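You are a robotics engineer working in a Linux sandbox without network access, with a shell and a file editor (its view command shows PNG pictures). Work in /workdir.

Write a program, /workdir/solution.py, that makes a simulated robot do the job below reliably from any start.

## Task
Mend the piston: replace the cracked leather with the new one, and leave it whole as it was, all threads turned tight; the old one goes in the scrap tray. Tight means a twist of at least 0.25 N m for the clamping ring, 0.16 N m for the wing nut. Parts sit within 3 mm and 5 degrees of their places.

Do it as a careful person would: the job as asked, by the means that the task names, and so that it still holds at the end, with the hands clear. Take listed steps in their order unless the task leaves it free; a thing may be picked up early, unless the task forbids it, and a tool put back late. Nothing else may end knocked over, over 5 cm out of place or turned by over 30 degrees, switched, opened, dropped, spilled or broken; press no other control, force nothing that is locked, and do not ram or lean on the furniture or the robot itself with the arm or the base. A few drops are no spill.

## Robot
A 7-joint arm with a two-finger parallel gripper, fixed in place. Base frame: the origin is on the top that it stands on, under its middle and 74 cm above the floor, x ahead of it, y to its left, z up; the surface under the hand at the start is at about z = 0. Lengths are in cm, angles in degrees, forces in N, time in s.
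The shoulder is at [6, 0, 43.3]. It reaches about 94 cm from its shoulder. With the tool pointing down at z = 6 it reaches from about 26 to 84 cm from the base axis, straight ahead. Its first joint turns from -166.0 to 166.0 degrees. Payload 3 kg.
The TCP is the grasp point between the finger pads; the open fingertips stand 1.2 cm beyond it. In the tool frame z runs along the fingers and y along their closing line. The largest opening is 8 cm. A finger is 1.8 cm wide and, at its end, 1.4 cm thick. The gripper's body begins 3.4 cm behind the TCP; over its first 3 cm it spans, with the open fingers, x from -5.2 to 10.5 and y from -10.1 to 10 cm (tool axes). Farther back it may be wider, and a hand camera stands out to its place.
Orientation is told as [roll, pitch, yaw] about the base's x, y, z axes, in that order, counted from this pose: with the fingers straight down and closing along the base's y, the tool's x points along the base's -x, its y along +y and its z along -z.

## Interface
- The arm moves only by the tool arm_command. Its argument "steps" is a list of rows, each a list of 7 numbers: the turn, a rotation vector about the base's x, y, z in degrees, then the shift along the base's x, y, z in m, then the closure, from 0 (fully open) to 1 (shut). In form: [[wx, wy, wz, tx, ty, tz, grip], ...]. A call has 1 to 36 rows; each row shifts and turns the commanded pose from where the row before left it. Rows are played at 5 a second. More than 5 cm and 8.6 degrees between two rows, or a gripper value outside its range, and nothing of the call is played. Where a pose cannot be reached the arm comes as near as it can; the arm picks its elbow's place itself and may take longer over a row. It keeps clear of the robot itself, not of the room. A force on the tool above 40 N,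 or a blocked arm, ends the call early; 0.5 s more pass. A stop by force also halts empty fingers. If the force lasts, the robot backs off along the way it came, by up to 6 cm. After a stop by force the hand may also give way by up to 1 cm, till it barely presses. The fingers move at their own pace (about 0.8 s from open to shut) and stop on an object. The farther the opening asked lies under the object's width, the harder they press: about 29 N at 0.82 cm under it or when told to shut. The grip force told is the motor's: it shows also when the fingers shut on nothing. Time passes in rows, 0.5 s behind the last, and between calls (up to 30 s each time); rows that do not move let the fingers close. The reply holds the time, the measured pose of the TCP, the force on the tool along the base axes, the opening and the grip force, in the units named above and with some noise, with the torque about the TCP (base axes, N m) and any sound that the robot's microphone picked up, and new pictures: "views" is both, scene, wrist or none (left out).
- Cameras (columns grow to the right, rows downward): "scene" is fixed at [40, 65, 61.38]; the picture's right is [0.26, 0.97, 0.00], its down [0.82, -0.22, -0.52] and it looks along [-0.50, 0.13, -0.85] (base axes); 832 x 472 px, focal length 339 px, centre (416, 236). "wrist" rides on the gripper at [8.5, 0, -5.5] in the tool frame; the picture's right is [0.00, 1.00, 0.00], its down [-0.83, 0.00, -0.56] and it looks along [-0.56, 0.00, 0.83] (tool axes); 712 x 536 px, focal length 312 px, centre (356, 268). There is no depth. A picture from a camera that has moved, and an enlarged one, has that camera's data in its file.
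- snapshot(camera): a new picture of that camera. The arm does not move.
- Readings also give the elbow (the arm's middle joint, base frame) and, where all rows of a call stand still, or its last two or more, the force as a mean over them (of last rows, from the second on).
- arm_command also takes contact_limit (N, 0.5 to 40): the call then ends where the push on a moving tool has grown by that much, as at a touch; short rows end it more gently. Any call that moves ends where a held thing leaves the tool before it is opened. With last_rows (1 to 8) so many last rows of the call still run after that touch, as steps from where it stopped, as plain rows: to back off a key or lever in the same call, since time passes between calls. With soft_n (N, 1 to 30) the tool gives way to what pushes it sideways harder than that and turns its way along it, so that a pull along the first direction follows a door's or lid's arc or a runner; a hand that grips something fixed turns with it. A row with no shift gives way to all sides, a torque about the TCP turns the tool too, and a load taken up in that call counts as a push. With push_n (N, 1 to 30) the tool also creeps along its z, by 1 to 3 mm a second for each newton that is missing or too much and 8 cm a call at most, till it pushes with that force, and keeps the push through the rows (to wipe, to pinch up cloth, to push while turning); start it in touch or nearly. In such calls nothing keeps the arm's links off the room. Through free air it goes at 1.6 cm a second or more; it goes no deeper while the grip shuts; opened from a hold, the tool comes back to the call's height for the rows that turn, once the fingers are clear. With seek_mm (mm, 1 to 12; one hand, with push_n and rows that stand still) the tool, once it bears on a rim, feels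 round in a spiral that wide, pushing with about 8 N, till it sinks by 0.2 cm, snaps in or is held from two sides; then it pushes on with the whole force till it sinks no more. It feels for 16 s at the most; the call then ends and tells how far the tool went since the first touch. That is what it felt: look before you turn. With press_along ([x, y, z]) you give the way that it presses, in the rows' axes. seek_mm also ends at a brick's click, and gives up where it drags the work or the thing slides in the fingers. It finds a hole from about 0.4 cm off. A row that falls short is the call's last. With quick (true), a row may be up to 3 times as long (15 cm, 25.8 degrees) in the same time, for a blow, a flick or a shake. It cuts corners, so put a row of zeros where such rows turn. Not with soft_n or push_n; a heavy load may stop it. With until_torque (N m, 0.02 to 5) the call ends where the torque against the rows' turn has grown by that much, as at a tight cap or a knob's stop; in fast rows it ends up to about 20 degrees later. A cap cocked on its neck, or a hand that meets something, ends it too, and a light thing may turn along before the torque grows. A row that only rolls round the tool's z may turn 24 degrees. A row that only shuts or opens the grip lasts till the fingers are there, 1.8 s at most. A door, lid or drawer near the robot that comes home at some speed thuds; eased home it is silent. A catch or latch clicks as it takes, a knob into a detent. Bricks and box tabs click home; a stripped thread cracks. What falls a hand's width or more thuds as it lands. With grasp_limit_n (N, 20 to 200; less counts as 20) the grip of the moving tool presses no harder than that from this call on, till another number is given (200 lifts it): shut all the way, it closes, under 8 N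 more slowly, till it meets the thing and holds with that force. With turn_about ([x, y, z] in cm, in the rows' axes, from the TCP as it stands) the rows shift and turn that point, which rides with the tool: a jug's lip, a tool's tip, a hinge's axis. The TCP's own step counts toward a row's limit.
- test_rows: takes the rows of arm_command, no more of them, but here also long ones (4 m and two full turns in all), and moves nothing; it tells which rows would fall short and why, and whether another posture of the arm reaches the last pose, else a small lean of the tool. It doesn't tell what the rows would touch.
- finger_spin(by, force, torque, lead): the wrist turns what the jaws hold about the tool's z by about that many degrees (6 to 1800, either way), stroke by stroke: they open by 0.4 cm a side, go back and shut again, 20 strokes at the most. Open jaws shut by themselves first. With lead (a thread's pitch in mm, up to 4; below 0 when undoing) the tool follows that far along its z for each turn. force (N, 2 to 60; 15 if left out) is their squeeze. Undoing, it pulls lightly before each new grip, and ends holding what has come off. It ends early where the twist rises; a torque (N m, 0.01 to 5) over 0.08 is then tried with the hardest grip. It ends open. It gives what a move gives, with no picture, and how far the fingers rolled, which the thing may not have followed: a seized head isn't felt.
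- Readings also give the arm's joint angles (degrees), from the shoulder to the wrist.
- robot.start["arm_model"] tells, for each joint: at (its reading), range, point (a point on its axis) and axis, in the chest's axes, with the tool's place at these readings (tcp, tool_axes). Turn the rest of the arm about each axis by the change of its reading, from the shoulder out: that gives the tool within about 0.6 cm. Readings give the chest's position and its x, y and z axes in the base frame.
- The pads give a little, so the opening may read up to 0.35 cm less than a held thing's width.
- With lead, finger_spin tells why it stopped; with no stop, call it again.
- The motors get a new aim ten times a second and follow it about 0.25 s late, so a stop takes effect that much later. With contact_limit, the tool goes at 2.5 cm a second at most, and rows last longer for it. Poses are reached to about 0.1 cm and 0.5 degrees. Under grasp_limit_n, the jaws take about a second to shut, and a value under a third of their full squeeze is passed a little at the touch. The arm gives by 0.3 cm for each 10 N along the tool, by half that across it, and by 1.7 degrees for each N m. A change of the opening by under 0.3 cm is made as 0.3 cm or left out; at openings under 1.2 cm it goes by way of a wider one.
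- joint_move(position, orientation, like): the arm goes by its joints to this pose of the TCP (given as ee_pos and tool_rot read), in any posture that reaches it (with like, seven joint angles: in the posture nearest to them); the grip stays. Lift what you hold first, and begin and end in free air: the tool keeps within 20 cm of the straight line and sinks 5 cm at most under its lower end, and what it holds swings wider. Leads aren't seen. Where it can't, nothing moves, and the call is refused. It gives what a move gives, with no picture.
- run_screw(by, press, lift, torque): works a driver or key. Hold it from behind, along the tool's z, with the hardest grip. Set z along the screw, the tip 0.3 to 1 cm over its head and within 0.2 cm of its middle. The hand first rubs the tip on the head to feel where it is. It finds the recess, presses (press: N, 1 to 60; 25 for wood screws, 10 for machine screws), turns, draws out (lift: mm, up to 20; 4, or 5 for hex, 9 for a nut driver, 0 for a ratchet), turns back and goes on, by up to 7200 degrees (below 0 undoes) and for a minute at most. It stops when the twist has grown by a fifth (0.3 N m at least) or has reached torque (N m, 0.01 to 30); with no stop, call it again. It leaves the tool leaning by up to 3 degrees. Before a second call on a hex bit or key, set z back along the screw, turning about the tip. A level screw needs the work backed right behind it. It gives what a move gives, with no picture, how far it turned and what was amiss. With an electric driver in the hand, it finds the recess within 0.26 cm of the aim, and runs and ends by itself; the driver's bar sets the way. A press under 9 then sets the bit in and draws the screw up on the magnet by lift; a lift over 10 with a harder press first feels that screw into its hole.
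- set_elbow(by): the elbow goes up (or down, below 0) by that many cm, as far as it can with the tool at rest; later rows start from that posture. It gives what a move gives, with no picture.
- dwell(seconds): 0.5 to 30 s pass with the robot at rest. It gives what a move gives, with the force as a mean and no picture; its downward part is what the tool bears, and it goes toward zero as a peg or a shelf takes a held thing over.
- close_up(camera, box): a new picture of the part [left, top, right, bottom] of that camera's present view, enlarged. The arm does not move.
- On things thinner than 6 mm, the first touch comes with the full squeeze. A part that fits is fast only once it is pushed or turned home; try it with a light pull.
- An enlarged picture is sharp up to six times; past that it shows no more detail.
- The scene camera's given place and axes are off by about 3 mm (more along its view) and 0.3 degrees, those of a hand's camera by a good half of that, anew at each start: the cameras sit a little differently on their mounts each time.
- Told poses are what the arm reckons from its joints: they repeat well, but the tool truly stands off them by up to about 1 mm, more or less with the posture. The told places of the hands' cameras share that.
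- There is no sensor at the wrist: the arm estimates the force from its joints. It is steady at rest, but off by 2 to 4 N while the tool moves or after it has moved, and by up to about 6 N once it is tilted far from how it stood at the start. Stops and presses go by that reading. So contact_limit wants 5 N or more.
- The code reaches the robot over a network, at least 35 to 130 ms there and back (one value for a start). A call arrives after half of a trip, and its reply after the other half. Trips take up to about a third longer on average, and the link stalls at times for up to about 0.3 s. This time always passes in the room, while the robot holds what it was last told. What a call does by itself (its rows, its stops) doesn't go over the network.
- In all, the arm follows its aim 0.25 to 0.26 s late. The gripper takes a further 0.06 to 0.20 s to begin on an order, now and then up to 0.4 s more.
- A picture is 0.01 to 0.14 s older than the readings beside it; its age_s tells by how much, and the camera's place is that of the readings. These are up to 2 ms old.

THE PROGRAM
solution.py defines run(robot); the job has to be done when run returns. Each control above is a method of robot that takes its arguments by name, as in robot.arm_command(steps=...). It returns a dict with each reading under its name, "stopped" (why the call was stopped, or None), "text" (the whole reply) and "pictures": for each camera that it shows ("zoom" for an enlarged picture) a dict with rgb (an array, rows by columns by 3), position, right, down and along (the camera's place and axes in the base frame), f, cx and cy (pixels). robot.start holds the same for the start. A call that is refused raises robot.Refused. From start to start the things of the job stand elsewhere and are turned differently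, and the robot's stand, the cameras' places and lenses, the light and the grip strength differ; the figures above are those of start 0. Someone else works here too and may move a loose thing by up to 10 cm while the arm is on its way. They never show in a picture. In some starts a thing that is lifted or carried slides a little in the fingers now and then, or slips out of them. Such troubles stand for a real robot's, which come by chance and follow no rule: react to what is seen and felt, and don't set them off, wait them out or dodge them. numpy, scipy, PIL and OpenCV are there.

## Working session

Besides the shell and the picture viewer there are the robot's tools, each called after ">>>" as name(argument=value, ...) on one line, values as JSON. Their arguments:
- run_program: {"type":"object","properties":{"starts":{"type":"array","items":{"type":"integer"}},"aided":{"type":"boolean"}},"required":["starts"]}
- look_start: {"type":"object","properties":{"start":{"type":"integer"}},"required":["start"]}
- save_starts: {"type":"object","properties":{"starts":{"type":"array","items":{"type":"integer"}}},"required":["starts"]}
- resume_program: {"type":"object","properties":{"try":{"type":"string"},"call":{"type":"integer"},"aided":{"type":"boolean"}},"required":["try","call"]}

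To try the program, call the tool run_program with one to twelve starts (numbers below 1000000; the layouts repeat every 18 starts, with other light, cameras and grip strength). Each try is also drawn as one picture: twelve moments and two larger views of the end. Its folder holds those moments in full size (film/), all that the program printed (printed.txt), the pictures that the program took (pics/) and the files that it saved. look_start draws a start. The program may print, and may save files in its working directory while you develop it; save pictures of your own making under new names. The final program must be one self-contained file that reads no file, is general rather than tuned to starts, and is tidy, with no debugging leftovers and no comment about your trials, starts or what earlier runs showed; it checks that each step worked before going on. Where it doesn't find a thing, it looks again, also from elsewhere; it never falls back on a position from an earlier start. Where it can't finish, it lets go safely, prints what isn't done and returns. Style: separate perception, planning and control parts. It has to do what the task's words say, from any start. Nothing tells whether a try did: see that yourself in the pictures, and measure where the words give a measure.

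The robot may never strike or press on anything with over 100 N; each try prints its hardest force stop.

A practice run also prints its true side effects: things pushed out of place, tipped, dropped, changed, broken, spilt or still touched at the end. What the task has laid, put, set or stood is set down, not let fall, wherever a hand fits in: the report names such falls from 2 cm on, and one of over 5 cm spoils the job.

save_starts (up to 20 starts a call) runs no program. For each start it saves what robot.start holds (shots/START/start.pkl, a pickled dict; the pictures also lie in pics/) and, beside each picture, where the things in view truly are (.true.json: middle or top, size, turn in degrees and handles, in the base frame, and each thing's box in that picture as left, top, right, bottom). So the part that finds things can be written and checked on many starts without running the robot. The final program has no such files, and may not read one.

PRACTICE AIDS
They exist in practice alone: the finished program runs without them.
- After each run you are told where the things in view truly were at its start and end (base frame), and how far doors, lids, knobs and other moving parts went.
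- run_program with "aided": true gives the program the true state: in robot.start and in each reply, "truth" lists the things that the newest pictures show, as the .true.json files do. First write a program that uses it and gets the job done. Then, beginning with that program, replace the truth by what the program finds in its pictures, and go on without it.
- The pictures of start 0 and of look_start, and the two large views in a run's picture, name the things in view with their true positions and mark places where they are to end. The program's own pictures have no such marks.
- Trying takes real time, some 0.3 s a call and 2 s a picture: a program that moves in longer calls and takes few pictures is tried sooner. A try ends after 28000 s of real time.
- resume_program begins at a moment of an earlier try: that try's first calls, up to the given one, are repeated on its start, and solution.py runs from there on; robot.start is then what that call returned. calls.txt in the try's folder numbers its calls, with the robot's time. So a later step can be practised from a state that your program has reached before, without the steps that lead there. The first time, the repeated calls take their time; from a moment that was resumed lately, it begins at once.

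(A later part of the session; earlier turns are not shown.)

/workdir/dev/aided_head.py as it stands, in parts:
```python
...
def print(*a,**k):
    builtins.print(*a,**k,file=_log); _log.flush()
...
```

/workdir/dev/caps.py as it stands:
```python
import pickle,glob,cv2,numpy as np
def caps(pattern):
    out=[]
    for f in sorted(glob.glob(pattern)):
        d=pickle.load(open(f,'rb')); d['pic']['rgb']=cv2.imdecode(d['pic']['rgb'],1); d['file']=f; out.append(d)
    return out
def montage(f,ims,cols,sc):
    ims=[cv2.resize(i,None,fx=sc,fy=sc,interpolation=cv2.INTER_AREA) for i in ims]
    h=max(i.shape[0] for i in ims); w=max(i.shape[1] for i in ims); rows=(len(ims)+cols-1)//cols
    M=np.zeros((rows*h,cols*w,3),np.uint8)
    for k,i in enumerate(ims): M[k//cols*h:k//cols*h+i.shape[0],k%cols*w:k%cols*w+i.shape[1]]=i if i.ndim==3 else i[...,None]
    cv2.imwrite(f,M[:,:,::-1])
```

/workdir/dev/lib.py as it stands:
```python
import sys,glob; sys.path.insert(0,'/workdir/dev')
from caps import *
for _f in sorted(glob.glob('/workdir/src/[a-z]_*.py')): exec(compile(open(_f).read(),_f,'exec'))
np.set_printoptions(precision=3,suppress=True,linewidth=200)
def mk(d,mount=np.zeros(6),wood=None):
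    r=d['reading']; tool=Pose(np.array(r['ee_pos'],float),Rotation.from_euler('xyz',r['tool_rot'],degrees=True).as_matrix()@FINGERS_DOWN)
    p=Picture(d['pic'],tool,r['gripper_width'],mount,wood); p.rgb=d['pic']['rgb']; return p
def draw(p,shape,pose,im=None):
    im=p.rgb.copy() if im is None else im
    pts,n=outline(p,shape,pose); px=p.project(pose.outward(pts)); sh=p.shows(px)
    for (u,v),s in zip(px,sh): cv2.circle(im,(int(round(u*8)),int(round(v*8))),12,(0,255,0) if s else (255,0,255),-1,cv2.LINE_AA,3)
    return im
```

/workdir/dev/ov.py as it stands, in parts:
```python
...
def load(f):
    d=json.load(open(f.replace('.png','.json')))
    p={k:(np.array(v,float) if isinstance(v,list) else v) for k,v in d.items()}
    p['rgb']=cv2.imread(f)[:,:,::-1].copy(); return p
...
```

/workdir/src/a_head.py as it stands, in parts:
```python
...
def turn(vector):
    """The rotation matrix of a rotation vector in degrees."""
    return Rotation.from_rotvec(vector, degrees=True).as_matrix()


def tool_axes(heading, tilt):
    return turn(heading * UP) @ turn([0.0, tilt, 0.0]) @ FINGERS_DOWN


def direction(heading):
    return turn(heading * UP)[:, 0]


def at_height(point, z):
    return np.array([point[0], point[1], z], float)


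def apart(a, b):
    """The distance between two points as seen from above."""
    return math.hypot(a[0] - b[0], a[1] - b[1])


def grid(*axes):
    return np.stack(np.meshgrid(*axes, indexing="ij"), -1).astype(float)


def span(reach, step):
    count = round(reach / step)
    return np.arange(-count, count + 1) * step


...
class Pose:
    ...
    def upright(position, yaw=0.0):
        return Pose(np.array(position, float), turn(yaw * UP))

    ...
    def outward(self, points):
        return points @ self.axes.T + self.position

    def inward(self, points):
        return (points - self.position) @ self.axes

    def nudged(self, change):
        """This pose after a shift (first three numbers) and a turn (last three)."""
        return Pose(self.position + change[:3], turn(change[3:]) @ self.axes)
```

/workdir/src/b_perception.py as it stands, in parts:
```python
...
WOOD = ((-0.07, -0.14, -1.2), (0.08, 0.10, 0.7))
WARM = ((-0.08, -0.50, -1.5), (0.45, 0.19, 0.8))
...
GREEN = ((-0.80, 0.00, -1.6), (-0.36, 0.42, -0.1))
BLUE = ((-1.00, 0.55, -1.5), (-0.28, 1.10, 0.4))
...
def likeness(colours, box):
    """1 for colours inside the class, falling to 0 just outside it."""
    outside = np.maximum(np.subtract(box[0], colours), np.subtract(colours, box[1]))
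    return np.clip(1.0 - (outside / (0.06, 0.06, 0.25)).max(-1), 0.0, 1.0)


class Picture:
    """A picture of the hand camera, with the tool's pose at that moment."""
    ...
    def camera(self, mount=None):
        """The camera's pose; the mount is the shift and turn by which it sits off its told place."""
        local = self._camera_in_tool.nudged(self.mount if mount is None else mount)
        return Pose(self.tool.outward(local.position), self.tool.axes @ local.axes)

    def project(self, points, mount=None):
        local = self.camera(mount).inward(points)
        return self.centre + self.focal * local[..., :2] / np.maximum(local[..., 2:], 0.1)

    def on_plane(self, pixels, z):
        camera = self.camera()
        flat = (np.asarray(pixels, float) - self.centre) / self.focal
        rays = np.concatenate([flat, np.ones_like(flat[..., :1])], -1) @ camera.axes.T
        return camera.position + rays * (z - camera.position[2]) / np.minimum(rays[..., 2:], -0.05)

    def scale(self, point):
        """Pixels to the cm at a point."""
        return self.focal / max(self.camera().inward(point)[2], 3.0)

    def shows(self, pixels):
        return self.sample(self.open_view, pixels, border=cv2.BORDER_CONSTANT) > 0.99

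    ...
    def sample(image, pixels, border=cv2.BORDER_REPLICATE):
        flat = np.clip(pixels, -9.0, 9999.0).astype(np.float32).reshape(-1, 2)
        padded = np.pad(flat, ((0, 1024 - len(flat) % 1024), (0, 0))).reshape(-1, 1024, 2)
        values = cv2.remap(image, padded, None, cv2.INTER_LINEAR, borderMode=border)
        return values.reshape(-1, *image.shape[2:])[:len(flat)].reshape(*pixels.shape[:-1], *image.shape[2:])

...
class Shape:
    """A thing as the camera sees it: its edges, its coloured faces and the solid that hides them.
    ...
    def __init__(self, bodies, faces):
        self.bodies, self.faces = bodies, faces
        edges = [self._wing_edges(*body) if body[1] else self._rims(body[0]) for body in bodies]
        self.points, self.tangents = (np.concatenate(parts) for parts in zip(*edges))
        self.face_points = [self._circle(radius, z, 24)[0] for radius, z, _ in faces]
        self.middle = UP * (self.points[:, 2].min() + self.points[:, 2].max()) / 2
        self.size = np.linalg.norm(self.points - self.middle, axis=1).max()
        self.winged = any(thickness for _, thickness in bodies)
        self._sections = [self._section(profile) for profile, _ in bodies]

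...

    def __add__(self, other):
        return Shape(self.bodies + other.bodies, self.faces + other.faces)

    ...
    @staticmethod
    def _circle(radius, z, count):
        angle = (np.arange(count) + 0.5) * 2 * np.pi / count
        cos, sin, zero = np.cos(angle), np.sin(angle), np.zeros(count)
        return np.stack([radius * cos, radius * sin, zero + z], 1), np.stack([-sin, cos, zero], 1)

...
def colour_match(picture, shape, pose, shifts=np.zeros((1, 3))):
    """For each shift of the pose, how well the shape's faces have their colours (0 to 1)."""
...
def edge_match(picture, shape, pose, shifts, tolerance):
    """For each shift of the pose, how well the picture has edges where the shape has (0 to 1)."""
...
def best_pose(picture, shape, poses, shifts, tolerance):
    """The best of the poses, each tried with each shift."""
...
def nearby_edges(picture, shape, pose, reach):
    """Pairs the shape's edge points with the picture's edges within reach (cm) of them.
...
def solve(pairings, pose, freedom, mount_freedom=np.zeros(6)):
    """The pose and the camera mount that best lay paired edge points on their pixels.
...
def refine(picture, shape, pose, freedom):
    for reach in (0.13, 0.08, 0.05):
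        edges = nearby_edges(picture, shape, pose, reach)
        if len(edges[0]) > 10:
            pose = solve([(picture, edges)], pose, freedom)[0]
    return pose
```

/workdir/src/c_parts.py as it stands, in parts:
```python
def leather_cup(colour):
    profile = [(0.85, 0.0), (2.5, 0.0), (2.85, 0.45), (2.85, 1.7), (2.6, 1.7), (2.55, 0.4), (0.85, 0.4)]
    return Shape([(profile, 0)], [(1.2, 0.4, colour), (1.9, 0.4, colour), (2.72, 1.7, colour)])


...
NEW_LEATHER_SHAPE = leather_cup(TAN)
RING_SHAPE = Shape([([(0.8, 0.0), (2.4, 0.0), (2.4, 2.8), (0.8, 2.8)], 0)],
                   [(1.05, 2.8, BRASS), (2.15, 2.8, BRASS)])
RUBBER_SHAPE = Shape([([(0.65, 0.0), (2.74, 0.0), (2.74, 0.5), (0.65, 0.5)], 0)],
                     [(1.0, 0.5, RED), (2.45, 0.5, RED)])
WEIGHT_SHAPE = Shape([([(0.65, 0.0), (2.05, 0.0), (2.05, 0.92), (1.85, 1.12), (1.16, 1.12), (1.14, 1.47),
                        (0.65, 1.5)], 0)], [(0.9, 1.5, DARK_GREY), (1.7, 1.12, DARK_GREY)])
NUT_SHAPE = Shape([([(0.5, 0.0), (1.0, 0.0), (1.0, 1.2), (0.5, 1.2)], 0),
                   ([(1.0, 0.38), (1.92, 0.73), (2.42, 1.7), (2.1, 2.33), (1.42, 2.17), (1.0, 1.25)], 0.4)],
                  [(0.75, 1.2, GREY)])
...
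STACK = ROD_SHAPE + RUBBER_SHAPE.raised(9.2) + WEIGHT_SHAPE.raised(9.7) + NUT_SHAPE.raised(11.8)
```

```bash
cd /workdir; python3 - <<'E'
s=open('src/c_parts.py').read()
s=s.replace("(2.74, 0.0), (2.74, 0.5)","(2.8, 0.0), (2.8, 0.5)").replace("(2.05, 0.0), (2.05, 0.92), (1.85, 1.12), (1.16, 1.12), (1.14, 1.47)","(2.1, 0.0), (2.1, 0.9), (1.9, 1.1), (1.2, 1.1), (1.17, 1.47)")
s=s.replace("(1.0, 0.38), (1.92, 0.73), (2.42, 1.7), (2.1, 2.33), (1.42, 2.17), (1.0, 1.25)","(1.0, 0.4), (1.96, 0.75), (2.48, 1.75), (2.15, 2.4), (1.45, 2.22), (1.0, 1.27)")
s=s.replace("(2.5, 0.0), (2.85, 0.45), (2.85, 1.7), (2.6, 1.7), (2.55, 0.4)","(2.55, 0.0), (2.9, 0.45), (2.9, 1.7), (2.65, 1.7), (2.6, 0.4)").replace("2.72, 1.7","2.77, 1.7").replace("(2.4, 0.0), (2.4, 2.8)","(2.45, 0.0), (2.45, 2.8)")
open('src/c_parts.py','w').write(s)
E
python3 dev/t1.py 0;python3 dev/t1.py 0.3
```

```text
0 fit [-0.167 -0.078  0.   ] y 0.063 touch -0.004 -1.2 mount [ 0.071  0.128 -0.065  0.004 -0.196  0.118] [0.84 0.7  0.77 0.76 0.82 0.8 ] 1.1
1 fit [-0.033  0.023  0.   ] y 0.023 touch -0.031 1.1 mount [ 0.079 -0.021  0.132  0.055 -0.208 -0.183] [0.81 0.76 0.7  0.75 0.83 0.78] 1.0
2 fit [0.131 0.063 0.   ] y 0.063 touch 0.098 -0.1 mount [-0.058  0.    -0.21  -0.149 -0.086  0.029] [0.81 0.72 0.76 0.67 0.81 0.78] 0.9
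3 fit [-0.098 -0.033  0.   ] y -0.033 touch 0.003 0.2 mount [-0.182  0.063  0.515  0.028  0.322  0.233] [0.8  0.76 0.83 0.73 0.76 0.76] 0.9
4 fit [-0.095 -0.074  0.   ] y -0.074 touch -0.087 -0.3 mount [-0.113  0.068  0.021  0.091 -0.277  0.082] [0.81 0.75 0.79 0.69 0.8  0.83] 0.9
5 fit [0.085 0.012 0.   ] y 0.012 touch 0.02 -0.3 mount [ 0.189 -0.053 -0.457 -0.084  0.326 -0.178] [0.81 0.8  0.75 0.75 0.76 0.76] 0.9
6 fit [0.058 0.027 0.   ] y 0.027 touch -0.041 0.6 mount [ 0.246 -0.01  -0.425  0.01   0.124 -0.327] [0.7  0.59 0.79 0.74 0.7  0.81] 0.9
7 fit [ 0.005 -0.089  0.   ] y -0.089 touch -0.08 0.7 mount [0.117 0.169 0.015 0.053 0.043 0.125] [0.8  0.8  0.73 0.81 0.84 0.82] 1.0
8 fit [-0.029 -0.082  0.   ] y -0.082 touch -0.05 -0.1 mount [ 0.109 -0.033 -0.021 -0.025 -0.224 -0.079] [0.83 0.74 0.73 0.73 0.8  0.83] 1.0
9 fit [ 0.01  -0.069  0.   ] y -0.069 touch -0.041 0.5 mount [-0.003  0.047 -0.357 -0.03   0.292 -0.073] [0.84 0.72 0.8  0.77 0.8  0.58] 0.9
10 fit [0.066 0.056 0.   ] y 0.056 touch -0.036 -0.6 mount [-0.088  0.042  0.029 -0.1   -0.181  0.185] [0.76 0.74 0.71 0.69 0.79 0.79] 1.0
11 fit [-0.044 -0.068  0.   ] y -0.068 touch -0.023 0.4 mount [ 0.169 -0.055  0.036  0.019  0.088 -0.119] [0.84 0.71 0.68 0.76 0.83 0.76] 1.0
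[ 0.045  0.029 -0.066 -0.011  0.002 -0.016] [0.127 0.068 0.258 0.068 0.218 0.164]
0 fit [-0.166 -0.077  0.014] y 0.063 touch -0.004 -1.2 mount [ 0.064  0.127 -0.078  0.005 -0.167  0.11 ] [0.84 0.7  0.77 0.76 0.81 0.81] 1.0
1 fit [-0.032  0.021  0.03 ] y 0.021 touch -0.031 1.1 mount [ 0.061 -0.023  0.102  0.062 -0.138 -0.203] [0.84 0.76 0.7  0.76 0.83 0.78] 1.0
2 fit [0.133 0.061 0.041] y 0.061 touch 0.098 -0.1 mount [-0.08  -0.001 -0.25  -0.146 -0.     0.019] [0.85 0.7  0.76 0.68 0.82 0.78] 1.0
3 fit [-0.104 -0.028 -0.096] y -0.028 touch 0.003 0.2 mount [-0.128  0.06   0.608 -0.021  0.109  0.272] [0.79 0.74 0.83 0.74 0.77 0.78] 1.0
4 fit [-0.093 -0.075  0.03 ] y -0.075 touch -0.087 -0.2 mount [-0.131  0.065 -0.009  0.093 -0.206  0.068] [0.82 0.72 0.79 0.69 0.78 0.81] 1.0
5 fit [ 0.083  0.013 -0.024] y 0.013 touch 0.02 -0.4 mount [ 0.205 -0.05  -0.433 -0.081  0.265 -0.167] [0.78 0.81 0.75 0.75 0.8  0.78] 0.9
6 fit [0.066 0.018 0.12 ] y 0.018 touch -0.041 0.5 mount [ 0.177 -0.006 -0.544  0.053  0.393 -0.36 ] [0.81 0.67 0.8  0.75 0.7  0.79] 1.0
7 fit [ 0.007 -0.091  0.052] y -0.091 touch -0.08 0.8 mount [ 0.089  0.169 -0.036  0.07   0.152  0.107] [0.85 0.79 0.71 0.8  0.84 0.8 ] 0.9
8 fit [-0.028 -0.082  0.018] y -0.082 touch -0.05 -0.0 mount [ 0.1   -0.034 -0.039 -0.021 -0.188 -0.089] [0.83 0.74 0.74 0.72 0.81 0.82] 1.0
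9 fit [ 0.009 -0.067 -0.027] y -0.067 touch -0.041 0.5 mount [ 0.017  0.046 -0.331 -0.039  0.224 -0.069] [0.83 0.73 0.8  0.77 0.79 0.59] 1.0
10 fit [0.07  0.054 0.077] y 0.054 touch -0.036 -0.5 mount [-0.131  0.04  -0.05  -0.075 -0.008  0.147] [0.85 0.73 0.7  0.7  0.77 0.77] 1.0
11 fit [-0.045 -0.066 -0.036] y -0.066 touch -0.023 0.5 mount [ 0.19  -0.056  0.072  0.008  0.009 -0.11 ] [0.81 0.71 0.69 0.76 0.83 0.77] 1.0
[ 0.036  0.028 -0.082 -0.008  0.037 -0.023] [0.121 0.067 0.284 0.068 0.187 0.169]
```

```bash
cd /workdir; cat >> src/c_parts.py <<'E'
PISTON = STACK + Shape([([(0.0, 6.0), (2.9, 6.0), (2.9, 7.7), (0.0, 7.7)], 0)], [(3.8, 0.9, GREEN), (9.0, 0.0, WOOD)])
TRAY_HALF = np.array([6.5, 5.5])
TRAY_HEIGHT, TRAY_FLOOR = 2.5, 0.4
PISTON_HEIGHT = 14.2


def fit_quality(picture, shape, pose):
    """0 to 1: high only where both the edges and the colours are those of the shape."""
    edges = edge_match(picture, shape, pose, np.zeros((1, 3)), 0.06)[0]
    return math.sqrt(edges * colour_match(picture, shape, pose)[0])


def locate(picture, shape, around, reach):
    """The likeliest upright pose of a shape within reach of a place (at its height), and its quality."""
    shifts = grid(span(reach, 0.3), span(reach, 0.3), [0.0])[:, :, 0]
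    likely = colour_match(picture, shape, Pose.upright(around), shifts.reshape(-1, 3))
    likely = ndimage.gaussian_filter(likely.reshape(shifts.shape[:2]), 1.0)
    peaks = likely == ndimage.maximum_filter(likely, 7)
    found = []
    for shift in shifts[peaks][np.argsort(-likely[peaks])[:6]]:
        poses = [Pose.upright(around + shift, yaw) for yaw in (range(0, 180, 12) if shape.winged else [0])]
        pose = best_pose(picture, shape, poses, grid(span(0.9, 0.1), span(0.9, 0.1), [0.0]), 0.1)
        pose = refine(picture, shape, pose, [0.3, 0.3, 0, 0, 0, 6.0 * shape.winged])
        found.append((pose, fit_quality(picture, shape, pose)))
    return max(found, key=lambda item: item[1])


def locate_tray(picture, around, reach):
    """The likeliest pose of the scrap tray and its quality: a rectangle that is blue from foot to rim."""
    cell = 0.3
    cells = at_height(around, 0) + grid(span(reach + 9, cell), span(reach + 9, cell), [0.0])[:, :, 0]
    foot, rim = (picture.project(cells + z * UP) for z in (0.6, TRAY_HEIGHT))
    blue = np.minimum(*(likeness(picture.sample(picture.colour, pixels), BLUE) for pixels in (foot, rim)))
    votes = ((2 * blue - 1) * (picture.shows(foot) & picture.shows(rim))).astype(np.float32)
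    near, found = grid(span(10.2, cell), span(10.2, cell), [0.0])[:, :, 0], []
    for yaw in range(0, 180, 3):
        beyond = (np.abs(Pose.upright(np.zeros(3), yaw).inward(near)[..., :2]) - TRAY_HALF).max(-1)
        inside, border = beyond < 0, (beyond >= 0) & (beyond < 1.2)
        kernel = (inside / inside.sum() - border / border.sum()).astype(np.float32) / 2
        score = cv2.filter2D(votes, -1, kernel, borderType=cv2.BORDER_CONSTANT)
        best = np.unravel_index(score.argmax(), score.shape)
        found.append((Pose.upright(cells[best], yaw), score[best]))
    return max(found, key=lambda item: item[1])


def calibrate(pictures, rough):
    """The piston's pose and the camera's mount, from close pictures taken at several headings."""
    pairings = []
    for picture in pictures:
        pose = best_pose(picture, STACK, [rough], grid(span(0.9, 0.06), span(0.9, 0.06), [0.0]), 0.05)
        pose = refine(picture, STACK, pose, [0.3, 0.3, 0.3, 0, 0, 3.0])
        pairings.append((picture, nearby_edges(picture, STACK, pose, 0.05)))
    return solve(pairings, rough, [1.0, 1.0, 0.06, 0, 0, 5.0], np.full(6, 0.2))


class Survey:
    """What pictures from above tell of the piston's surroundings: bare table, and tall things.

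    Space is clear wherever some picture looks through it onto the table or onto something low.
    """

    REACH, HEIGHT = 55, 30

    def __init__(self, pictures, piston):
        self.corner = at_height(piston, 0) - (self.REACH, self.REACH, 0)
        cells = at_height(piston, 0) + grid(span(self.REACH, 1), span(self.REACH, 1), np.arange(self.HEIGHT + 1))
        clear, covered = np.zeros((2, *cells.shape[:3]), bool)
        wood, sightings = np.zeros((2, *cells.shape[:2]))
        for picture in pictures:
            pixels = picture.project(cells)
            shown = picture.shows(pixels)
            tall = picture.sample(self._tall_things(picture, piston), pixels) > 0.5
            clear |= shown & ~tall
            covered |= shown & tall
            in_sight = (shown & ~tall)[:, :, 0]
            wood += in_sight * picture.sample(likeness(picture.colour, WOOD), pixels[:, :, 0])
            sightings += in_sight
        self._to_tall = ndimage.distance_transform_edt(clear | ~covered) - 0.5
        bare = ndimage.median_filter(wood > 0.6 * sightings, 3)
        self._to_not_bare = ndimage.distance_transform_edt(np.pad(bare, 1))[1:-1, 1:-1] - 0.5

    @staticmethod
    def _tall_things(picture, piston):
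        low = (np.maximum(likeness(picture.colour, WARM), likeness(picture.colour, BLUE)) > 0.5).astype(np.uint8)
        hull = np.concatenate([Shape.circle(r, z, 16)[0] for r, z in ((7.5, 0.0), (3.6, PISTON_HEIGHT))])
        cv2.fillConvexPoly(low, cv2.convexHull(picture.project(at_height(piston, 0) + hull).astype(np.int32)), 1)
        low = cv2.morphologyEx(low, cv2.MORPH_CLOSE, np.ones((5, 5), np.uint8))
        _, labels, stats, _ = cv2.connectedComponentsWithStats(low)
        drawn_on_something = stats[labels, cv2.CC_STAT_AREA] < 0.03 * low.size
        return ((low == 0) | drawn_on_something).astype(np.float32)

    def _look_up(self, field, points):
        index = np.moveaxis((points - self.corner)[..., :field.ndim], -1, 0)
        return ndimage.map_coordinates(field, index, order=1, mode="nearest")

    def room(self, points):
        """The distance from each point to the nearest tall thing."""
        return np.hypot(self._look_up(self._to_tall, points).clip(0), (points[..., 2] - self.HEIGHT).clip(0))

    def bare(self, points):
        """The radius of bare table round each point."""
        return self._look_up(self._to_not_bare, points)

E
sed -i 's/self\._circle(/self.circle(/g; s/def _circle/def circle/' src/b_perception.py
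cat > dev/t2.py <<'E'
exec(open('/workdir/dev/lib.py').read())
import time
ims=[]
NL=NEW_LEATHER_SHAPE
for s in range(12):
    C=caps(f'runs/018_start{s}/cap_*.pkl'); p0=mk(C[0]); w=p0.wood
    T=C[-1]['truth']; P=at_height(T['wing nut']['centre'],0); N=at_height(T['new leather']['centre'],0); tr=T['pist scrap']
    pics=[mk(d,wood=w) for d in C if 'survey' in d['tag']]
    t=time.time(); out=f'{s:2d} piston '
    for p in [p0]+pics[:2]:
        q,k=locate(p,PISTON,p.on_plane(np.array([356,200.]),0),55); out+=f'{apart(q.position,P):5.1f}/{k:.2f} '
    out+=f'({time.time()-t:.1f}s) leather '
    for p in pics:
        q,k=locate(p,NL,P,40); out+=f'{apart(q.position,N):5.1f}/{k:.2f} '
    out+=' tray '
    for p in pics:
        q,k=locate_tray(p,P,45); out+=f'{apart(q.position,tr["top"]):4.1f},{(q.yaw-tr["yaw"]+90)%180-90:3.0f}/{k:.2f} '
    t=time.time(); S=Survey(pics,P); print(out,round(time.time()-t,1))
    occ=S._to_tall<0; h=np.where(occ.any(2),30-occ[:,:,::-1].argmax(2),0)
    im=np.dstack([h*8.5,np.clip(S._to_not_bare*25+60*(S._to_not_bare>0),0,255),occ[:,:,14]*255]).astype(np.uint8)
    im=cv2.resize(np.rot90(im).copy(),None,fx=4,fy=4,interpolation=cv2.INTER_NEAREST); cv2.circle(im,(222,222),11,(255,255,255)); ims.append(im)
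montage('pics/a.png',ims,4,1)
E
python3 dev/t2.py
```

```text
 0 piston   0.3/0.73   0.2/0.71   0.2/0.73 (11.5s) leather   0.4/0.73   0.3/0.72   0.1/0.71   0.3/0.71  tray  0.1, -2/0.87  0.4, -2/0.78  0.1,  1/0.90  0.1, -2/0.40  0.3
 1 piston   0.1/0.73   0.0/0.72   0.1/0.76 (11.7s) leather   0.1/0.72   0.2/0.74   0.1/0.71   0.0/0.73  tray  0.1, -2/0.93  0.3,  1/0.87  0.1,  1/0.94  0.1,  1/0.62  0.4
 2 piston   0.1/0.74   0.1/0.74   0.1/0.75 (11.5s) leather  36.3/0.56   0.1/0.76   0.1/0.71   0.0/0.73  tray  0.0,  1/0.65  0.3, -5/0.76  0.0,  1/0.92  0.0,  1/0.93  0.3
 3 piston   0.1/0.71   0.0/0.71   0.2/0.71 (11.1s) leather   0.0/0.72   0.2/0.73   0.1/0.70   0.4/0.73  tray  0.5, -1/0.67  0.3, -1/0.94  0.2, -1/0.75  0.7, -1/0.78  0.3
 4 piston   0.4/0.75   0.4/0.73   0.3/0.75 (11.6s) leather   0.5/0.72   0.4/0.73   0.5/0.71   0.5/0.76  tray  0.4,  1/0.92  0.4,  1/0.84  0.4,  1/0.94  0.4, -2/0.60  0.4
 5 piston   0.1/0.73   0.2/0.73   0.4/0.74 (11.8s) leather   0.0/0.72   0.3/0.73   0.1/0.72   0.2/0.73  tray  0.4, -1/0.58  0.4, -1/0.88  0.1, -1/0.72  0.5, -1/0.86  0.3
 6 piston  64.8/0.40   0.2/0.73   0.4/0.74 (11.7s) leather   0.3/0.72   0.6/0.73   0.4/0.70   0.1/0.70  tray  0.2,  0/0.80  0.5,  0/0.89  0.4,  0/0.90  0.3,  0/0.88  0.3
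 7 piston   0.3/0.74   0.3/0.74   0.2/0.73 (11.7s) leather   0.2/0.72   0.1/0.74   0.1/0.72   0.3/0.73  tray  0.3,  0/0.92  0.3,  0/0.52  0.3,  0/0.93  0.5,  0/0.42  0.3
 8 piston   0.1/0.72   0.1/0.72   0.1/0.73 (11.3s) leather   0.2/0.75   0.2/0.72   0.0/0.72   0.0/0.74  tray  0.3,  3/0.91  0.3,  3/0.45  0.3,  3/0.93  1.6,-87/0.34  0.3
 9 piston  63.0/0.37   0.2/0.73   0.1/0.74 (10.9s) leather  34.6/0.50   0.4/0.73   0.4/0.72   0.4/0.72  tray  0.3,  0/0.92  0.3,  0/0.91  0.2,  0/0.93  0.3,  0/0.74  0.3
10 piston   0.1/0.72   0.1/0.73   0.1/0.73 (11.3s) leather  40.5/0.59   0.1/0.71   0.1/0.70   0.0/0.73  tray  0.2,  0/0.84  0.3,  0/0.91  0.3,  0/0.94  0.2,  0/0.69  0.3
11 piston   0.2/0.74   0.1/0.74   0.2/0.74 (11.3s) leather   0.1/0.74   0.2/0.74   0.1/0.70   0.2/0.74  tray  0.1,  0/0.92  0.4,  3/0.58  0.1,  0/0.94  0.2,  0/0.48  0.3
```

View /workdir/pics/a.png

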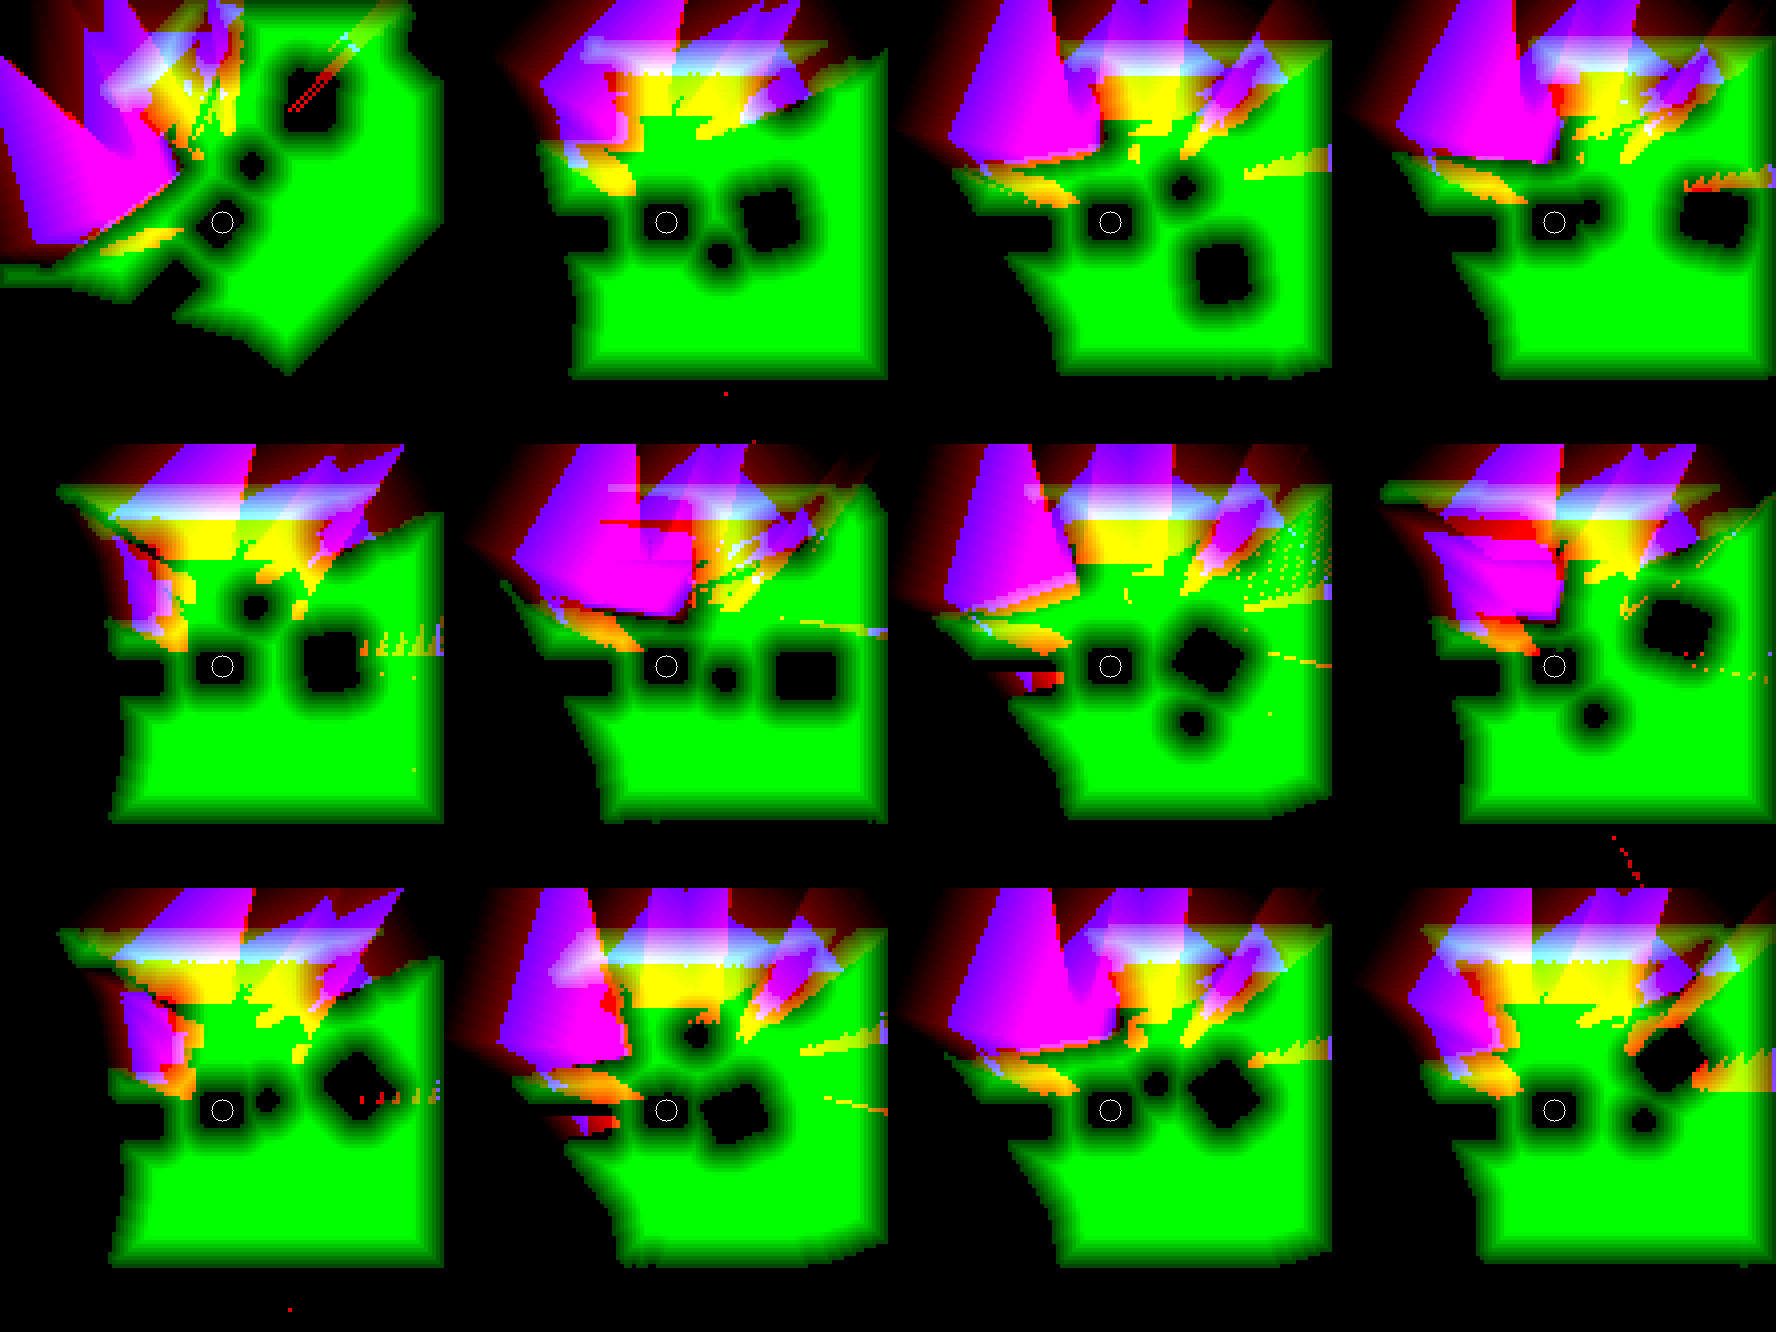

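```bash
cd /workdir; python3 - <<'E'
s=open('src/c_parts.py').read()
s=s.replace("""        self._to_tall = ndimage.distance_transform_edt(clear | ~covered) - 0.5
""","""        footing = ndimage.binary_opening((covered & ~clear)[:, :, 0], iterations=1)
        footing = ndimage.binary_dilation(footing, iterations=1)
        self._to_tall = ndimage.distance_transform_edt(clear | ~footing[:, :, None]) - 0.5
""")
s=s.replace('''def locate_tray(''','''def locate_held(picture, shape, expected):
    """The pose of a part between the fingers, where it may have slid or swung, and its quality."""
    closing = picture.tool.axes[:, 1]
    slides = grid(span(1.2, 0.08), span(1.2, 0.08)) @ np.array([np.cross(closing, UP), UP])
    poses = [expected.nudged(np.r_[0, 0, 0, swing * closing]) for swing in span(20, 5)]
    pose = refine(picture, shape, best_pose(picture, shape, poses, slides, 0.07), [0.3, 0.3, 0.3, 2.0, 2.0, 2.0])
    return pose, fit_quality(picture, shape, pose)


def locate_on_rod(picture, shape, piston, heights):
    """The likeliest pose of a part on the piston's rod at one of the heights, and its quality."""
    poses = [Pose.upright(piston, yaw) for yaw in (range(0, 180, 6) if shape.winged else [0])]
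    pose = best_pose(picture, shape, poses, grid(span(0.1, 0.1), span(0.1, 0.1), heights), 0.07)
    pose = refine(picture, shape, pose, [0.05, 0.05, 0.3, 0, 0, 6.0 * shape.winged])
    return pose, fit_quality(picture, shape, pose)


def locate_tray(''')
open('src/c_parts.py','w').write(s)
s=open('src/b_perception.py').read()
s=s.replace('''    def __add__(self, other):''','''    def surrounded(self, colour):
        """This shape, lying on a surface of that colour."""
        return Shape(self.bodies, self.faces + [(self.radius + 0.8, 0.0, colour)])

    def __add__(self, other):''')
s=s.replace('''        self.middle = UP * (self.points[:, 2].min() + self.points[:, 2].max()) / 2
        self.size = np.linalg.norm(self.points - self.middle, axis=1).max()
''','''        self.radius, self.height = np.concatenate([profile for profile, _ in bodies]).max(0)
        self.middle = UP * (self.points[:, 2].min() + self.height) / 2
''')
open('src/b_perception.py','w').write(s)
E
cat > src/d_planning.py <<'E'

# ----------------------------------------------------------------------------------------------
# Planning
# ----------------------------------------------------------------------------------------------

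class Unfinished(Exception):
    """The job cannot go on."""


@dataclass(frozen=True)
class Stance:
    """Where a point that rides with the tool is to be, and how the tool is to be turned."""
    position: np.ndarray
    heading: float
    tilt: float

    def raised(self, height):
        return replace(self, position=self.position + height * UP)

    def at(self, z):
        return replace(self, position=at_height(self.position, z))

    def tool(self, point):
        axes = tool_axes(self.heading, self.tilt)
        return Pose(self.position - axes @ point, axes)

    def toward(self, other, share):
        return Stance(*(a + (b - a) * share for a, b in
                        ((self.position, other.position), (self.heading, other.heading), (self.tilt, other.tilt))))


TCP = np.zeros(3)


class Kinematics:
    """The arm's joints, from the model that the robot gives."""

    def __init__(self, start):
        model = start["arm_model"]
        chest = Pose(np.array(start["chest position"]), np.array(start["chest axes"]).T)
        self.rest, self.limits = np.array(model["at"]), np.array(model["range"])
        self.points = chest.outward(np.array(model["point"]))
        self.axes = np.array(model["axis"]) @ chest.axes.T
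        self.tool = Pose(chest.outward(np.array(model["tcp"])), chest.axes @ np.array(model["tool_axes"]).T)
        self.shoulder = self.points[0]

    def bearing(self, point):
        return math.degrees(math.atan2(point[1] - self.shoulder[1], point[0] - self.shoulder[0]))

    def forward(self, angles):
        """For each row of joint angles: the joints' points and axes, the TCP and the tool's axes."""
        rotation, shift = np.tile(np.eye(3), (len(angles), 1, 1)), np.zeros((len(angles), 3))
        points, axes = [], []
        for point, axis, change in zip(self.points, self.axes, (angles - self.rest).T):
            points.append(rotation @ point + shift)
            axes.append(rotation @ axis)
            joint = turn(axes[-1] * change[:, None])
            rotation = joint @ rotation
            shift = np.einsum("nij,nj->ni", joint, shift - points[-1]) + points[-1]
        return np.stack(points, 1), np.stack(axes, 1), rotation @ self.tool.position + shift, rotation @ self.tool.axes

    def inverse(self, positions, tools, headings):
        """Joint angles with the elbow up, the joints' points, and how far each pose is missed."""
        angles = np.array([(bearing, 35.0, 0.0, 100.0, 0.0, 45.0, bearing - heading)
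                           for bearing, heading in zip(map(self.bearing, positions), headings)])
        for _ in range(40):
            points, axes, tcp, tool = self.forward(angles)
            error = np.hstack([positions - tcp, 30 * Rotation.from_matrix(tools @ tool.swapaxes(1, 2)).as_rotvec()])
            jacobian = np.concatenate([np.cross(axes, tcp[:, None] - points), 30 * axes], -1)
            jacobian[:, 2] = 0.0
            change = np.linalg.solve(jacobian @ jacobian.swapaxes(1, 2) + 4 * np.eye(7), jacobian @ error[..., None])
            change = np.degrees(change[..., 0])
            angles += change / np.maximum(np.abs(change).max(1, keepdims=True) / 10, 1)
        return angles, points, np.linalg.norm(error, axis=1)


class Planner:
    """Chooses stances and ways that the arm reaches and that keep clear of the things on the table.

    Things are upright cylinders (x, y, radius, height); the arm and the hand are balls (x, y, z, radius).
    """

    HAND = np.array([(0.0, y, -5.8, 2.6) for y in span(7.5, 2.5)] + [(0.0, y, -8.8, 3.2) for y in span(6, 3)]
                    + [(-3.2, y, -6.0, 2.2) for y in span(2, 2)] + [(4.5, 0, -6.2, 2.2), (8.3, 0, -6.3, 2.9)]
                    + [(0.0, 0.0, -13.5, 5.2), (0.0, 0.0, -19.0, 5.5), (0.0, 0.0, -24.0, 5.5)])
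    STRETCHED_ELBOW = 42.0

    def __init__(self, kinematics):
        self.kinematics = kinematics
        self.survey = None
        self.things = {}

    def note(self, name, position, radius, height):
        self.things[name] = np.array([[position[0], position[1], radius, height]])

    def note_piston(self, position):
        self.note("piston", position, 3.0, PISTON_HEIGHT)
        self.note("piston's foot", position, 6.5, 1.6)

    def note_tray(self, tray):
        rim = [(x, y, 0.0) for x in span(6.4, 0.8) for y in (-5.4, 5.4)]
        rim += [(x, y, 0.0) for x in (-6.4, 6.4) for y in span(4.8, 0.8)]
        self.things["tray"] = np.array([(x, y, 0.15, TRAY_HEIGHT) for x, y, _ in tray.outward(np.array(rim))])

    def forget(self, name):
        self.things.pop(name, None)

    def headings(self, position, step):
        """The headings that the wrist allows there."""
        low, high = self.kinematics.bearing(position) - self.kinematics.limits[6, ::-1]
        return np.arange(low + 10, high - 10, step)

    def half_turn(self, position, yaw):
        """The heading along this yaw from which half a turn to the left suits the wrist best."""
        start = self.headings(position, 1).mean() - 90
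        return yaw + 180 * round((start - yaw) / 180)

    def _gaps(self, balls, ignore):
        gaps = np.full(balls.shape[:-1], 50.0) if self.survey is None else self.survey.room(balls[..., :3])
        for name, cylinders in self.things.items():
            if name not in ignore:
                beside = np.linalg.norm(balls[..., None, :2] - cylinders[:, :2], axis=-1) - cylinders[:, 2]
                above = balls[..., None, 2] - cylinders[:, 3]
                gap = np.hypot(beside.clip(0), above.clip(0)) + np.maximum(beside, above).clip(max=0)
                gaps = np.minimum(gaps, gap.min(-1))
        return gaps - balls[..., 3]

    def assess(self, stances, point, opening, ignore=(), load=0.0):
        """For each stance the least gap to any thing, and the strain on the joints (infinite out of reach)."""
        tools = [stance.tool(point) for stance in stances]
        positions, axes = np.array([tool.position for tool in tools]), np.array([tool.axes for tool in tools])
        angles, joints, missed = self.kinematics.inverse(positions, axes, [stance.heading for stance in stances])
        fingers = [(0.0, side * (opening / 2 + out), z, radius) for side in (-1, 1)
                   for out, z, radius in ((0.7, 0.4, 0.9), (0.9, -1.0, 1.1), (1.3, -2.5, 1.4))]
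        hand = np.vstack([self.HAND, fingers] + [(*(point - tools[0].axes[2] * -0.5 * load), load)] * (load > 0))
        hand = np.dstack([positions[:, None] + hand[:, :3] @ axes.swapaxes(1, 2), np.tile(hand[:, 3], (len(tools), 1))])
        forearm = np.stack([joints[:, 4] + share * (joints[:, 3] - joints[:, 4]) for share in np.linspace(0, 1, 8)], 1)
        forearm = np.dstack([forearm, np.full(forearm.shape[:2], 6.5)])
        gaps = self._gaps(np.hstack([hand, forearm]), ignore).min(1)
        low, high = self.kinematics.limits.T
        spare = np.minimum(angles - low, high - angles).min(1)
        strain = (1 - spare / 20).clip(0) + (1 - angles[:, 3] / self.STRETCHED_ELBOW).clip(0) * 3
        return gaps, np.where((missed < 0.1) & (spare > 0), strain, np.inf)

    def choose(self, stances, point, opening, ignore=(), costs=0.0, enough=3.0):
        """The stance with the most room and the least strain and cost; None if none has room."""
        gaps, strain = self.assess(stances, point, opening, ignore)
        merit = np.where(gaps > -0.2, np.minimum(gaps, enough), -np.inf) - strain - costs
        return stances[merit.argmax()] if np.isfinite(merit.max()) else None

    def tilted_stroke(self, position, tilt, point, arc):
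        """The middle heading of the best arc for turning the tilted hand about the piston."""
        headings = self.headings(position, 5)
        stances = [Stance(position, heading, tilt) for heading in headings]
        gaps, strain = self.assess(stances, point, FULL_OPENING, ("piston",))
        merit = np.minimum(gaps, 5.0) - strain.clip(max=50)
        merit = ndimage.minimum_filter1d(merit, round(arc / 5) + 1, mode="constant", cval=-99)
        return headings[(merit - 0.004 * np.abs(headings - self.kinematics.bearing(position))).argmax()]

    def way(self, start, goal, point, opening, load):
        """The stances that lead to the goal: up, across at the lowest height that has room, and down."""
        lowest = max(start.position[2], goal.position[2])
        heights = [lowest] + [z for z in (7.0, 11.0, 15.0, 18.0, 22.0, 27.0, 33.0) if z > lowest + 1]
        shares = np.linspace(0, 1, 25)
        stances = [start.at(z).toward(goal.at(z), share) for z in heights for share in shares]
        gaps = self.assess(stances, point, opening, load=load)[0].reshape(len(heights), -1)
        wanted = np.minimum(np.minimum(gaps[0, 0] + 12 * shares, gaps[0, -1] + 12 * shares[::-1]) - 0.3, 2.0)
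        roomy = (gaps >= wanted).all(1)
        z = heights[roomy.argmax() if roomy.any() else gaps.min(1).argmax()]
        return [start.at(z), goal.at(z), goal]

    def parking_places(self, piston):
        """Places on the bare table with room round them for the hand, the best first."""
        places = at_height(piston, 0) + grid(span(36, 1.5), span(36, 1.5), [0.0]).reshape(-1, 3)
        reach = np.linalg.norm((places - self.kinematics.shoulder)[:, :2], axis=1)
        beside_things = self._gaps(np.c_[places, np.zeros(len(places))], ())
        beside_tall = self.survey.room(places + 10 * UP)
        from_piston = np.linalg.norm(places - at_height(piston, 0), axis=1)
        usable = (self.survey.bare(places) > 5) & (beside_things > 5) & (reach > 30) & (reach < 68)
        cost = (np.abs(from_piston - 17) + 2 * (8 - beside_things).clip(0) + 2 * (9 - self.survey.bare(places)).clip(0)
                + (22 - beside_tall).clip(0) + 0.5 * (np.abs(reach - 48) - 8).clip(0))
        return places[usable][np.argsort(cost[usable])]

E
cat > src/e_control.py <<'E'

# ----------------------------------------------------------------------------------------------
# Control
# ----------------------------------------------------------------------------------------------

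class Setback(Exception):
    """A step went wrong in a way that allows another attempt."""


class Slipped(Setback):
    """The held part has left the fingers."""


class Arm:
    """Moves the tool and the fingers, and keeps track of the pose that the robot has been told."""

    def __init__(self, robot, kinematics):
        self.robot, self.reading = robot, robot.start
        self.closure = float(np.clip(1 - self.opening / FULL_OPENING, 0, 1))
        self.held_width = None
        self._aim_at_tool(kinematics.bearing(self.tool.position) - self.reading["joint angles"][6])

    @property
    def tool(self):
        axes = Rotation.from_euler("xyz", self.reading["tool_rot"], degrees=True).as_matrix() @ FINGERS_DOWN
        return Pose(np.array(self.reading["ee_pos"], float), axes)

    @property
    def opening(self):
        return self.reading["gripper_width"]

    @property
    def twist(self):
        """The twist about the vertical with which the work resists being screwed down."""
        return self.reading["moment"][2]

    def stance(self, point=TCP):
        return Stance(self.aim.outward(point), self.heading, self.tilt)

    def _aim_at_tool(self, near_heading):
        self.aim = self.tool
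        _, closing, fingers = self.aim.axes.T
        heading = math.degrees(math.atan2(-closing[0], closing[1]))
        self.heading = heading + 360 * round((near_heading - heading) / 360)
        self.tilt = math.degrees(math.atan2(-fingers @ direction(heading), -fingers[2]))

    def _play(self, rows, **options):
        self.reading = self.robot.arm_command(steps=[[*map(float, row), self.closure] for row in rows], **options)
        return self.reading["stopped"]

    def _check_hold(self, stop):
        if self.held_width and ("left the tool" in (stop or "") or self.opening < 0.6 * self.held_width):
            self.held_width = None
            raise Slipped("the part slipped from the fingers")

    def move(self, goal, point=TCP, step=3.0, rate=8.0, **options):
        """Goes straight to a stance, by so many cm and degrees a row. Tells why it stopped early, if it did."""
        start, origin = self.stance(point), self.aim
        angle = math.hypot(goal.heading - start.heading, goal.tilt - start.tilt)
        length = np.linalg.norm(goal.position - start.position)
        count = max(math.ceil(max(length / step, angle / rate)), 1)
        tools = [origin] + [start.toward(goal, share).tool(point) for share in np.linspace(0, 1, count + 1)]
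        rows = [(*Rotation.from_matrix(b.axes @ a.axes.T).as_rotvec(degrees=True), *(b.position - a.position) / 100)
                for a, b in zip(tools, tools[1:])]
        stop = None
        while rows and not stop:
            stop, rows = self._play(rows[:36], **options), rows[36:]
        if not stop:
            self.aim, self.heading, self.tilt = tools[-1], goal.heading, goal.tilt
        elif "line" in stop and angle < 0.5:
            way = (goal.position - start.position) / length
            self.aim = Pose(origin.position + way * ((self.tool.position - origin.position) @ way), tools[-1].axes)
        else:
            self._aim_at_tool((start.heading + goal.heading) / 2)
        self._check_hold(stop)
        return stop

    def move_freely(self, goal, point=TCP, **options):
        """A move through free air, which also corrects what is known of the commanded pose."""
        stop = self.move(goal, point, **options)
        if stop:
            raise Setback(f"the arm was held up: {stop}")
        tool = self.tool
        miss = np.r_[tool.position - self.aim.position,
                     Rotation.from_matrix(tool.axes @ self.aim.axes.T).as_rotvec(degrees=True)]
        self.aim = self.aim.nudged(0.5 * miss)

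    def lower(self, z, point=TCP, step=0.25):
        """Goes down until it touches or the point is at that height. Tells the point's height then."""
        self.move(self.stance(point).at(z), point, step=step, contact_limit=5)
        return self.tool.outward(point)[2]

    def rise(self, height):
        """Goes up, and stops where something holds it back."""
        if self.move(self.stance().raised(height), step=0.5, contact_limit=12):
            raise Setback("something held the hand back as it rose")

    def feel_for_hole(self):
        stop = self._play([(0,) * 6] * 3, push_n=6, seek_mm=3, press_along=[0, 0, -1])
        self._aim_at_tool(self.heading)
        self._check_hold(stop)

    def open(self, width=FULL_OPENING):
        self.held_width = None
        self.closure = float(np.clip(1 - width / FULL_OPENING, 0, 1))
        self._work_fingers()

    def grip(self, width):
        """Shuts the fingers. Tells whether they hold something of that width."""
        self.closure = 1.0
        self._work_fingers()
        self.held_width = self.opening if abs(self.opening - width) < 0.35 else None
        return self.held_width is not None

    def _work_fingers(self):
        if self._play([(0,) * 6]):
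            self._aim_at_tool(self.heading)

    def comes_up(self):
        """Pulls lightly at what is gripped. Tells whether it is free; if not, the pull is let off again."""
        start, height = self.stance(), self.tool.position[2]
        self.move(start.raised(0.4))
        if self.tool.position[2] - height > 0.22:
            return True
        self.move(start)
        return False


class Eye:
    """Takes pictures with the hand camera."""

    def __init__(self, robot, arm):
        self.robot, self.arm = robot, arm
        self.mount = np.zeros(6)
        self.first = Picture(robot.start["pictures"]["wrist"], arm.tool, arm.opening, self.mount)
        self.wood = self.first.wood

    def _picture(self, shot):
        return Picture(shot, self.arm.tool, self.arm.opening, self.mount, self.wood)

    def wide(self):
        picture = self._picture(self.robot.snapshot(camera="wrist")["pictures"]["wrist"])
        self.wood = picture.wood
        return picture

    def close(self, point, radius):
        """An enlarged picture of what lies within the radius of a point."""
        frame = np.array(self.first.colour.shape[1::-1])
        seen_from_first = self.first.tool.outward(self.arm.tool.inward(point))
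        half = frame / 2 * np.clip(2 * radius * self.first.scale(seen_from_first) / frame[1], 1 / 6, 1)
        centre = np.clip(self.first.project(seen_from_first), half, frame - half)
        box = [int(side) for side in (*(centre - half), *(centre + half))]
        return self._picture(self.robot.close_up(camera="wrist", box=box)["pictures"]["zoom"])

E
cat > dev/t3.py <<'E'
exec(open('/workdir/dev/lib.py').read())
import pickle,time,re
st=pickle.load(open('shots/2/start.pkl','rb')); K=Kinematics(st)
for l in [l for l in open('runs/017_start2/log.txt') if l.startswith('   ') ][:2]: print(l.strip())
for s in (2,):
  for d in caps(f'runs/018_start{s}/cap_*.pkl'):
    p=mk(d); r=d['reading']; y=p.tool.axes[:,1]; h=K.bearing(p.tool.position)-r['joint angles'][6]
    t=time.time(); a,j,m=K.inverse(p.tool.position[None],p.tool.axes[None],[h]); print(d['tag'],a[0].round(),np.round(r['joint angles']),m.round(3),j[0,3].round(1),r['elbow'],round(time.time()-t,2))
a,j,m=K.inverse(np.array([[42,23,9.5]]),tool_axes(30,38)[None],[30]); print(a)
E
python3 dev/t3.py
```

```text
[42.0, 23.0, 7.9] 120.0 0 [0.27, -0.25, 0.07] [89.5, 65.5, -58.1, 115.0, 52.1, 82.7, -34.1]
[42.0, 23.0, 7.9] -120.0 0 [0.24, -0.22, 0.16] [89.8, 66.0, -58.5, 114.9, 52.6, 83.2, -34.3]
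start [ 10. -20.   0. 156.  -0.  45.  10.] [  9. -20.   1. 156.   0.  45.  10.] [0.] [ 2.9 -0.6 75.8] [2.79, -0.4, 75.8] 0.01
survey0 [ 33.  -2.   0. 126.  -0.  76.   0.] [ 22.  -2.  11. 126.   0.  76.  -0.] [0.] [11.9  3.8 75.2] [11.8, 3.99, 75.22] 0.01
survey1 [ 52.  13.   0. 106.  -0.  81.   0.] [ 33.  14.  21. 106.  -5.  81.   4.] [0.] [15.4 12.1 72.2] [17.09, 10.68, 72.11] 0.01
survey2 [33. 34.  0. 74. -0. 92.  0.] [24. 35. 11. 74. -6. 92.  3.] [0.] [26.7 13.2 64.8] [27.7, 11.71, 64.7] 0.01
survey3 [  9.   5.   0. 118.   0.  77.   0.] [  7.   5.   1. 118.   0.  77.   0.] [0.] [16.9  1.6 74.1] [16.89, 1.6, 74.1] 0.01
cal0 [ 22.  18.   0. 138.  46.  52.  28.] [ 14.  18.   8. 138.  44.  50.  30.] [0.] [22.3  6.6 70.8] [22.79, 5.29, 70.79] 0.01
cal1 [ 33.  11.   0. 151.  -0.  18.  33.] [ 30.  11.   3. 151.  -2.  18.  34.] [0.] [18.   7.6 72.7] [18.09, 7.3, 72.7] 0.01
cal2 [ 33.  11.   0. 151.   0.  18. -58.] [ 13.  12.  18. 151. -12.  18. -49.] [0.] [18.   7.7 72.7] [19.29, 5.61, 72.6] 0.01
cal3 [  33.   11.    0.  151.   -1.   18. -147.] [  -2.   13.   31.  150.  -22.   19. -132.] [0.] [17.9  7.6 72.8] [20.31, 3.7, 72.4] 0.01
cal4 [  32.   20.    0.  149.   -1.   10. -146.] [   6.   22.   20.  147.  -34.   14. -122.] [0.] [21.8 10.  70.1] [24.8, 4.81, 69.51] 0.01
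cal5 [ 33.  20.   0. 149.   1.  10.  32.] [ 46.  21. -10. 149.  19.  11.  19.] [0.] [21.7 10.1 70.1] [19.99, 12.5, 70.01] 0.01
[[ 32.119  37.648   0.    119.2     1.474  61.14    0.945]]
```

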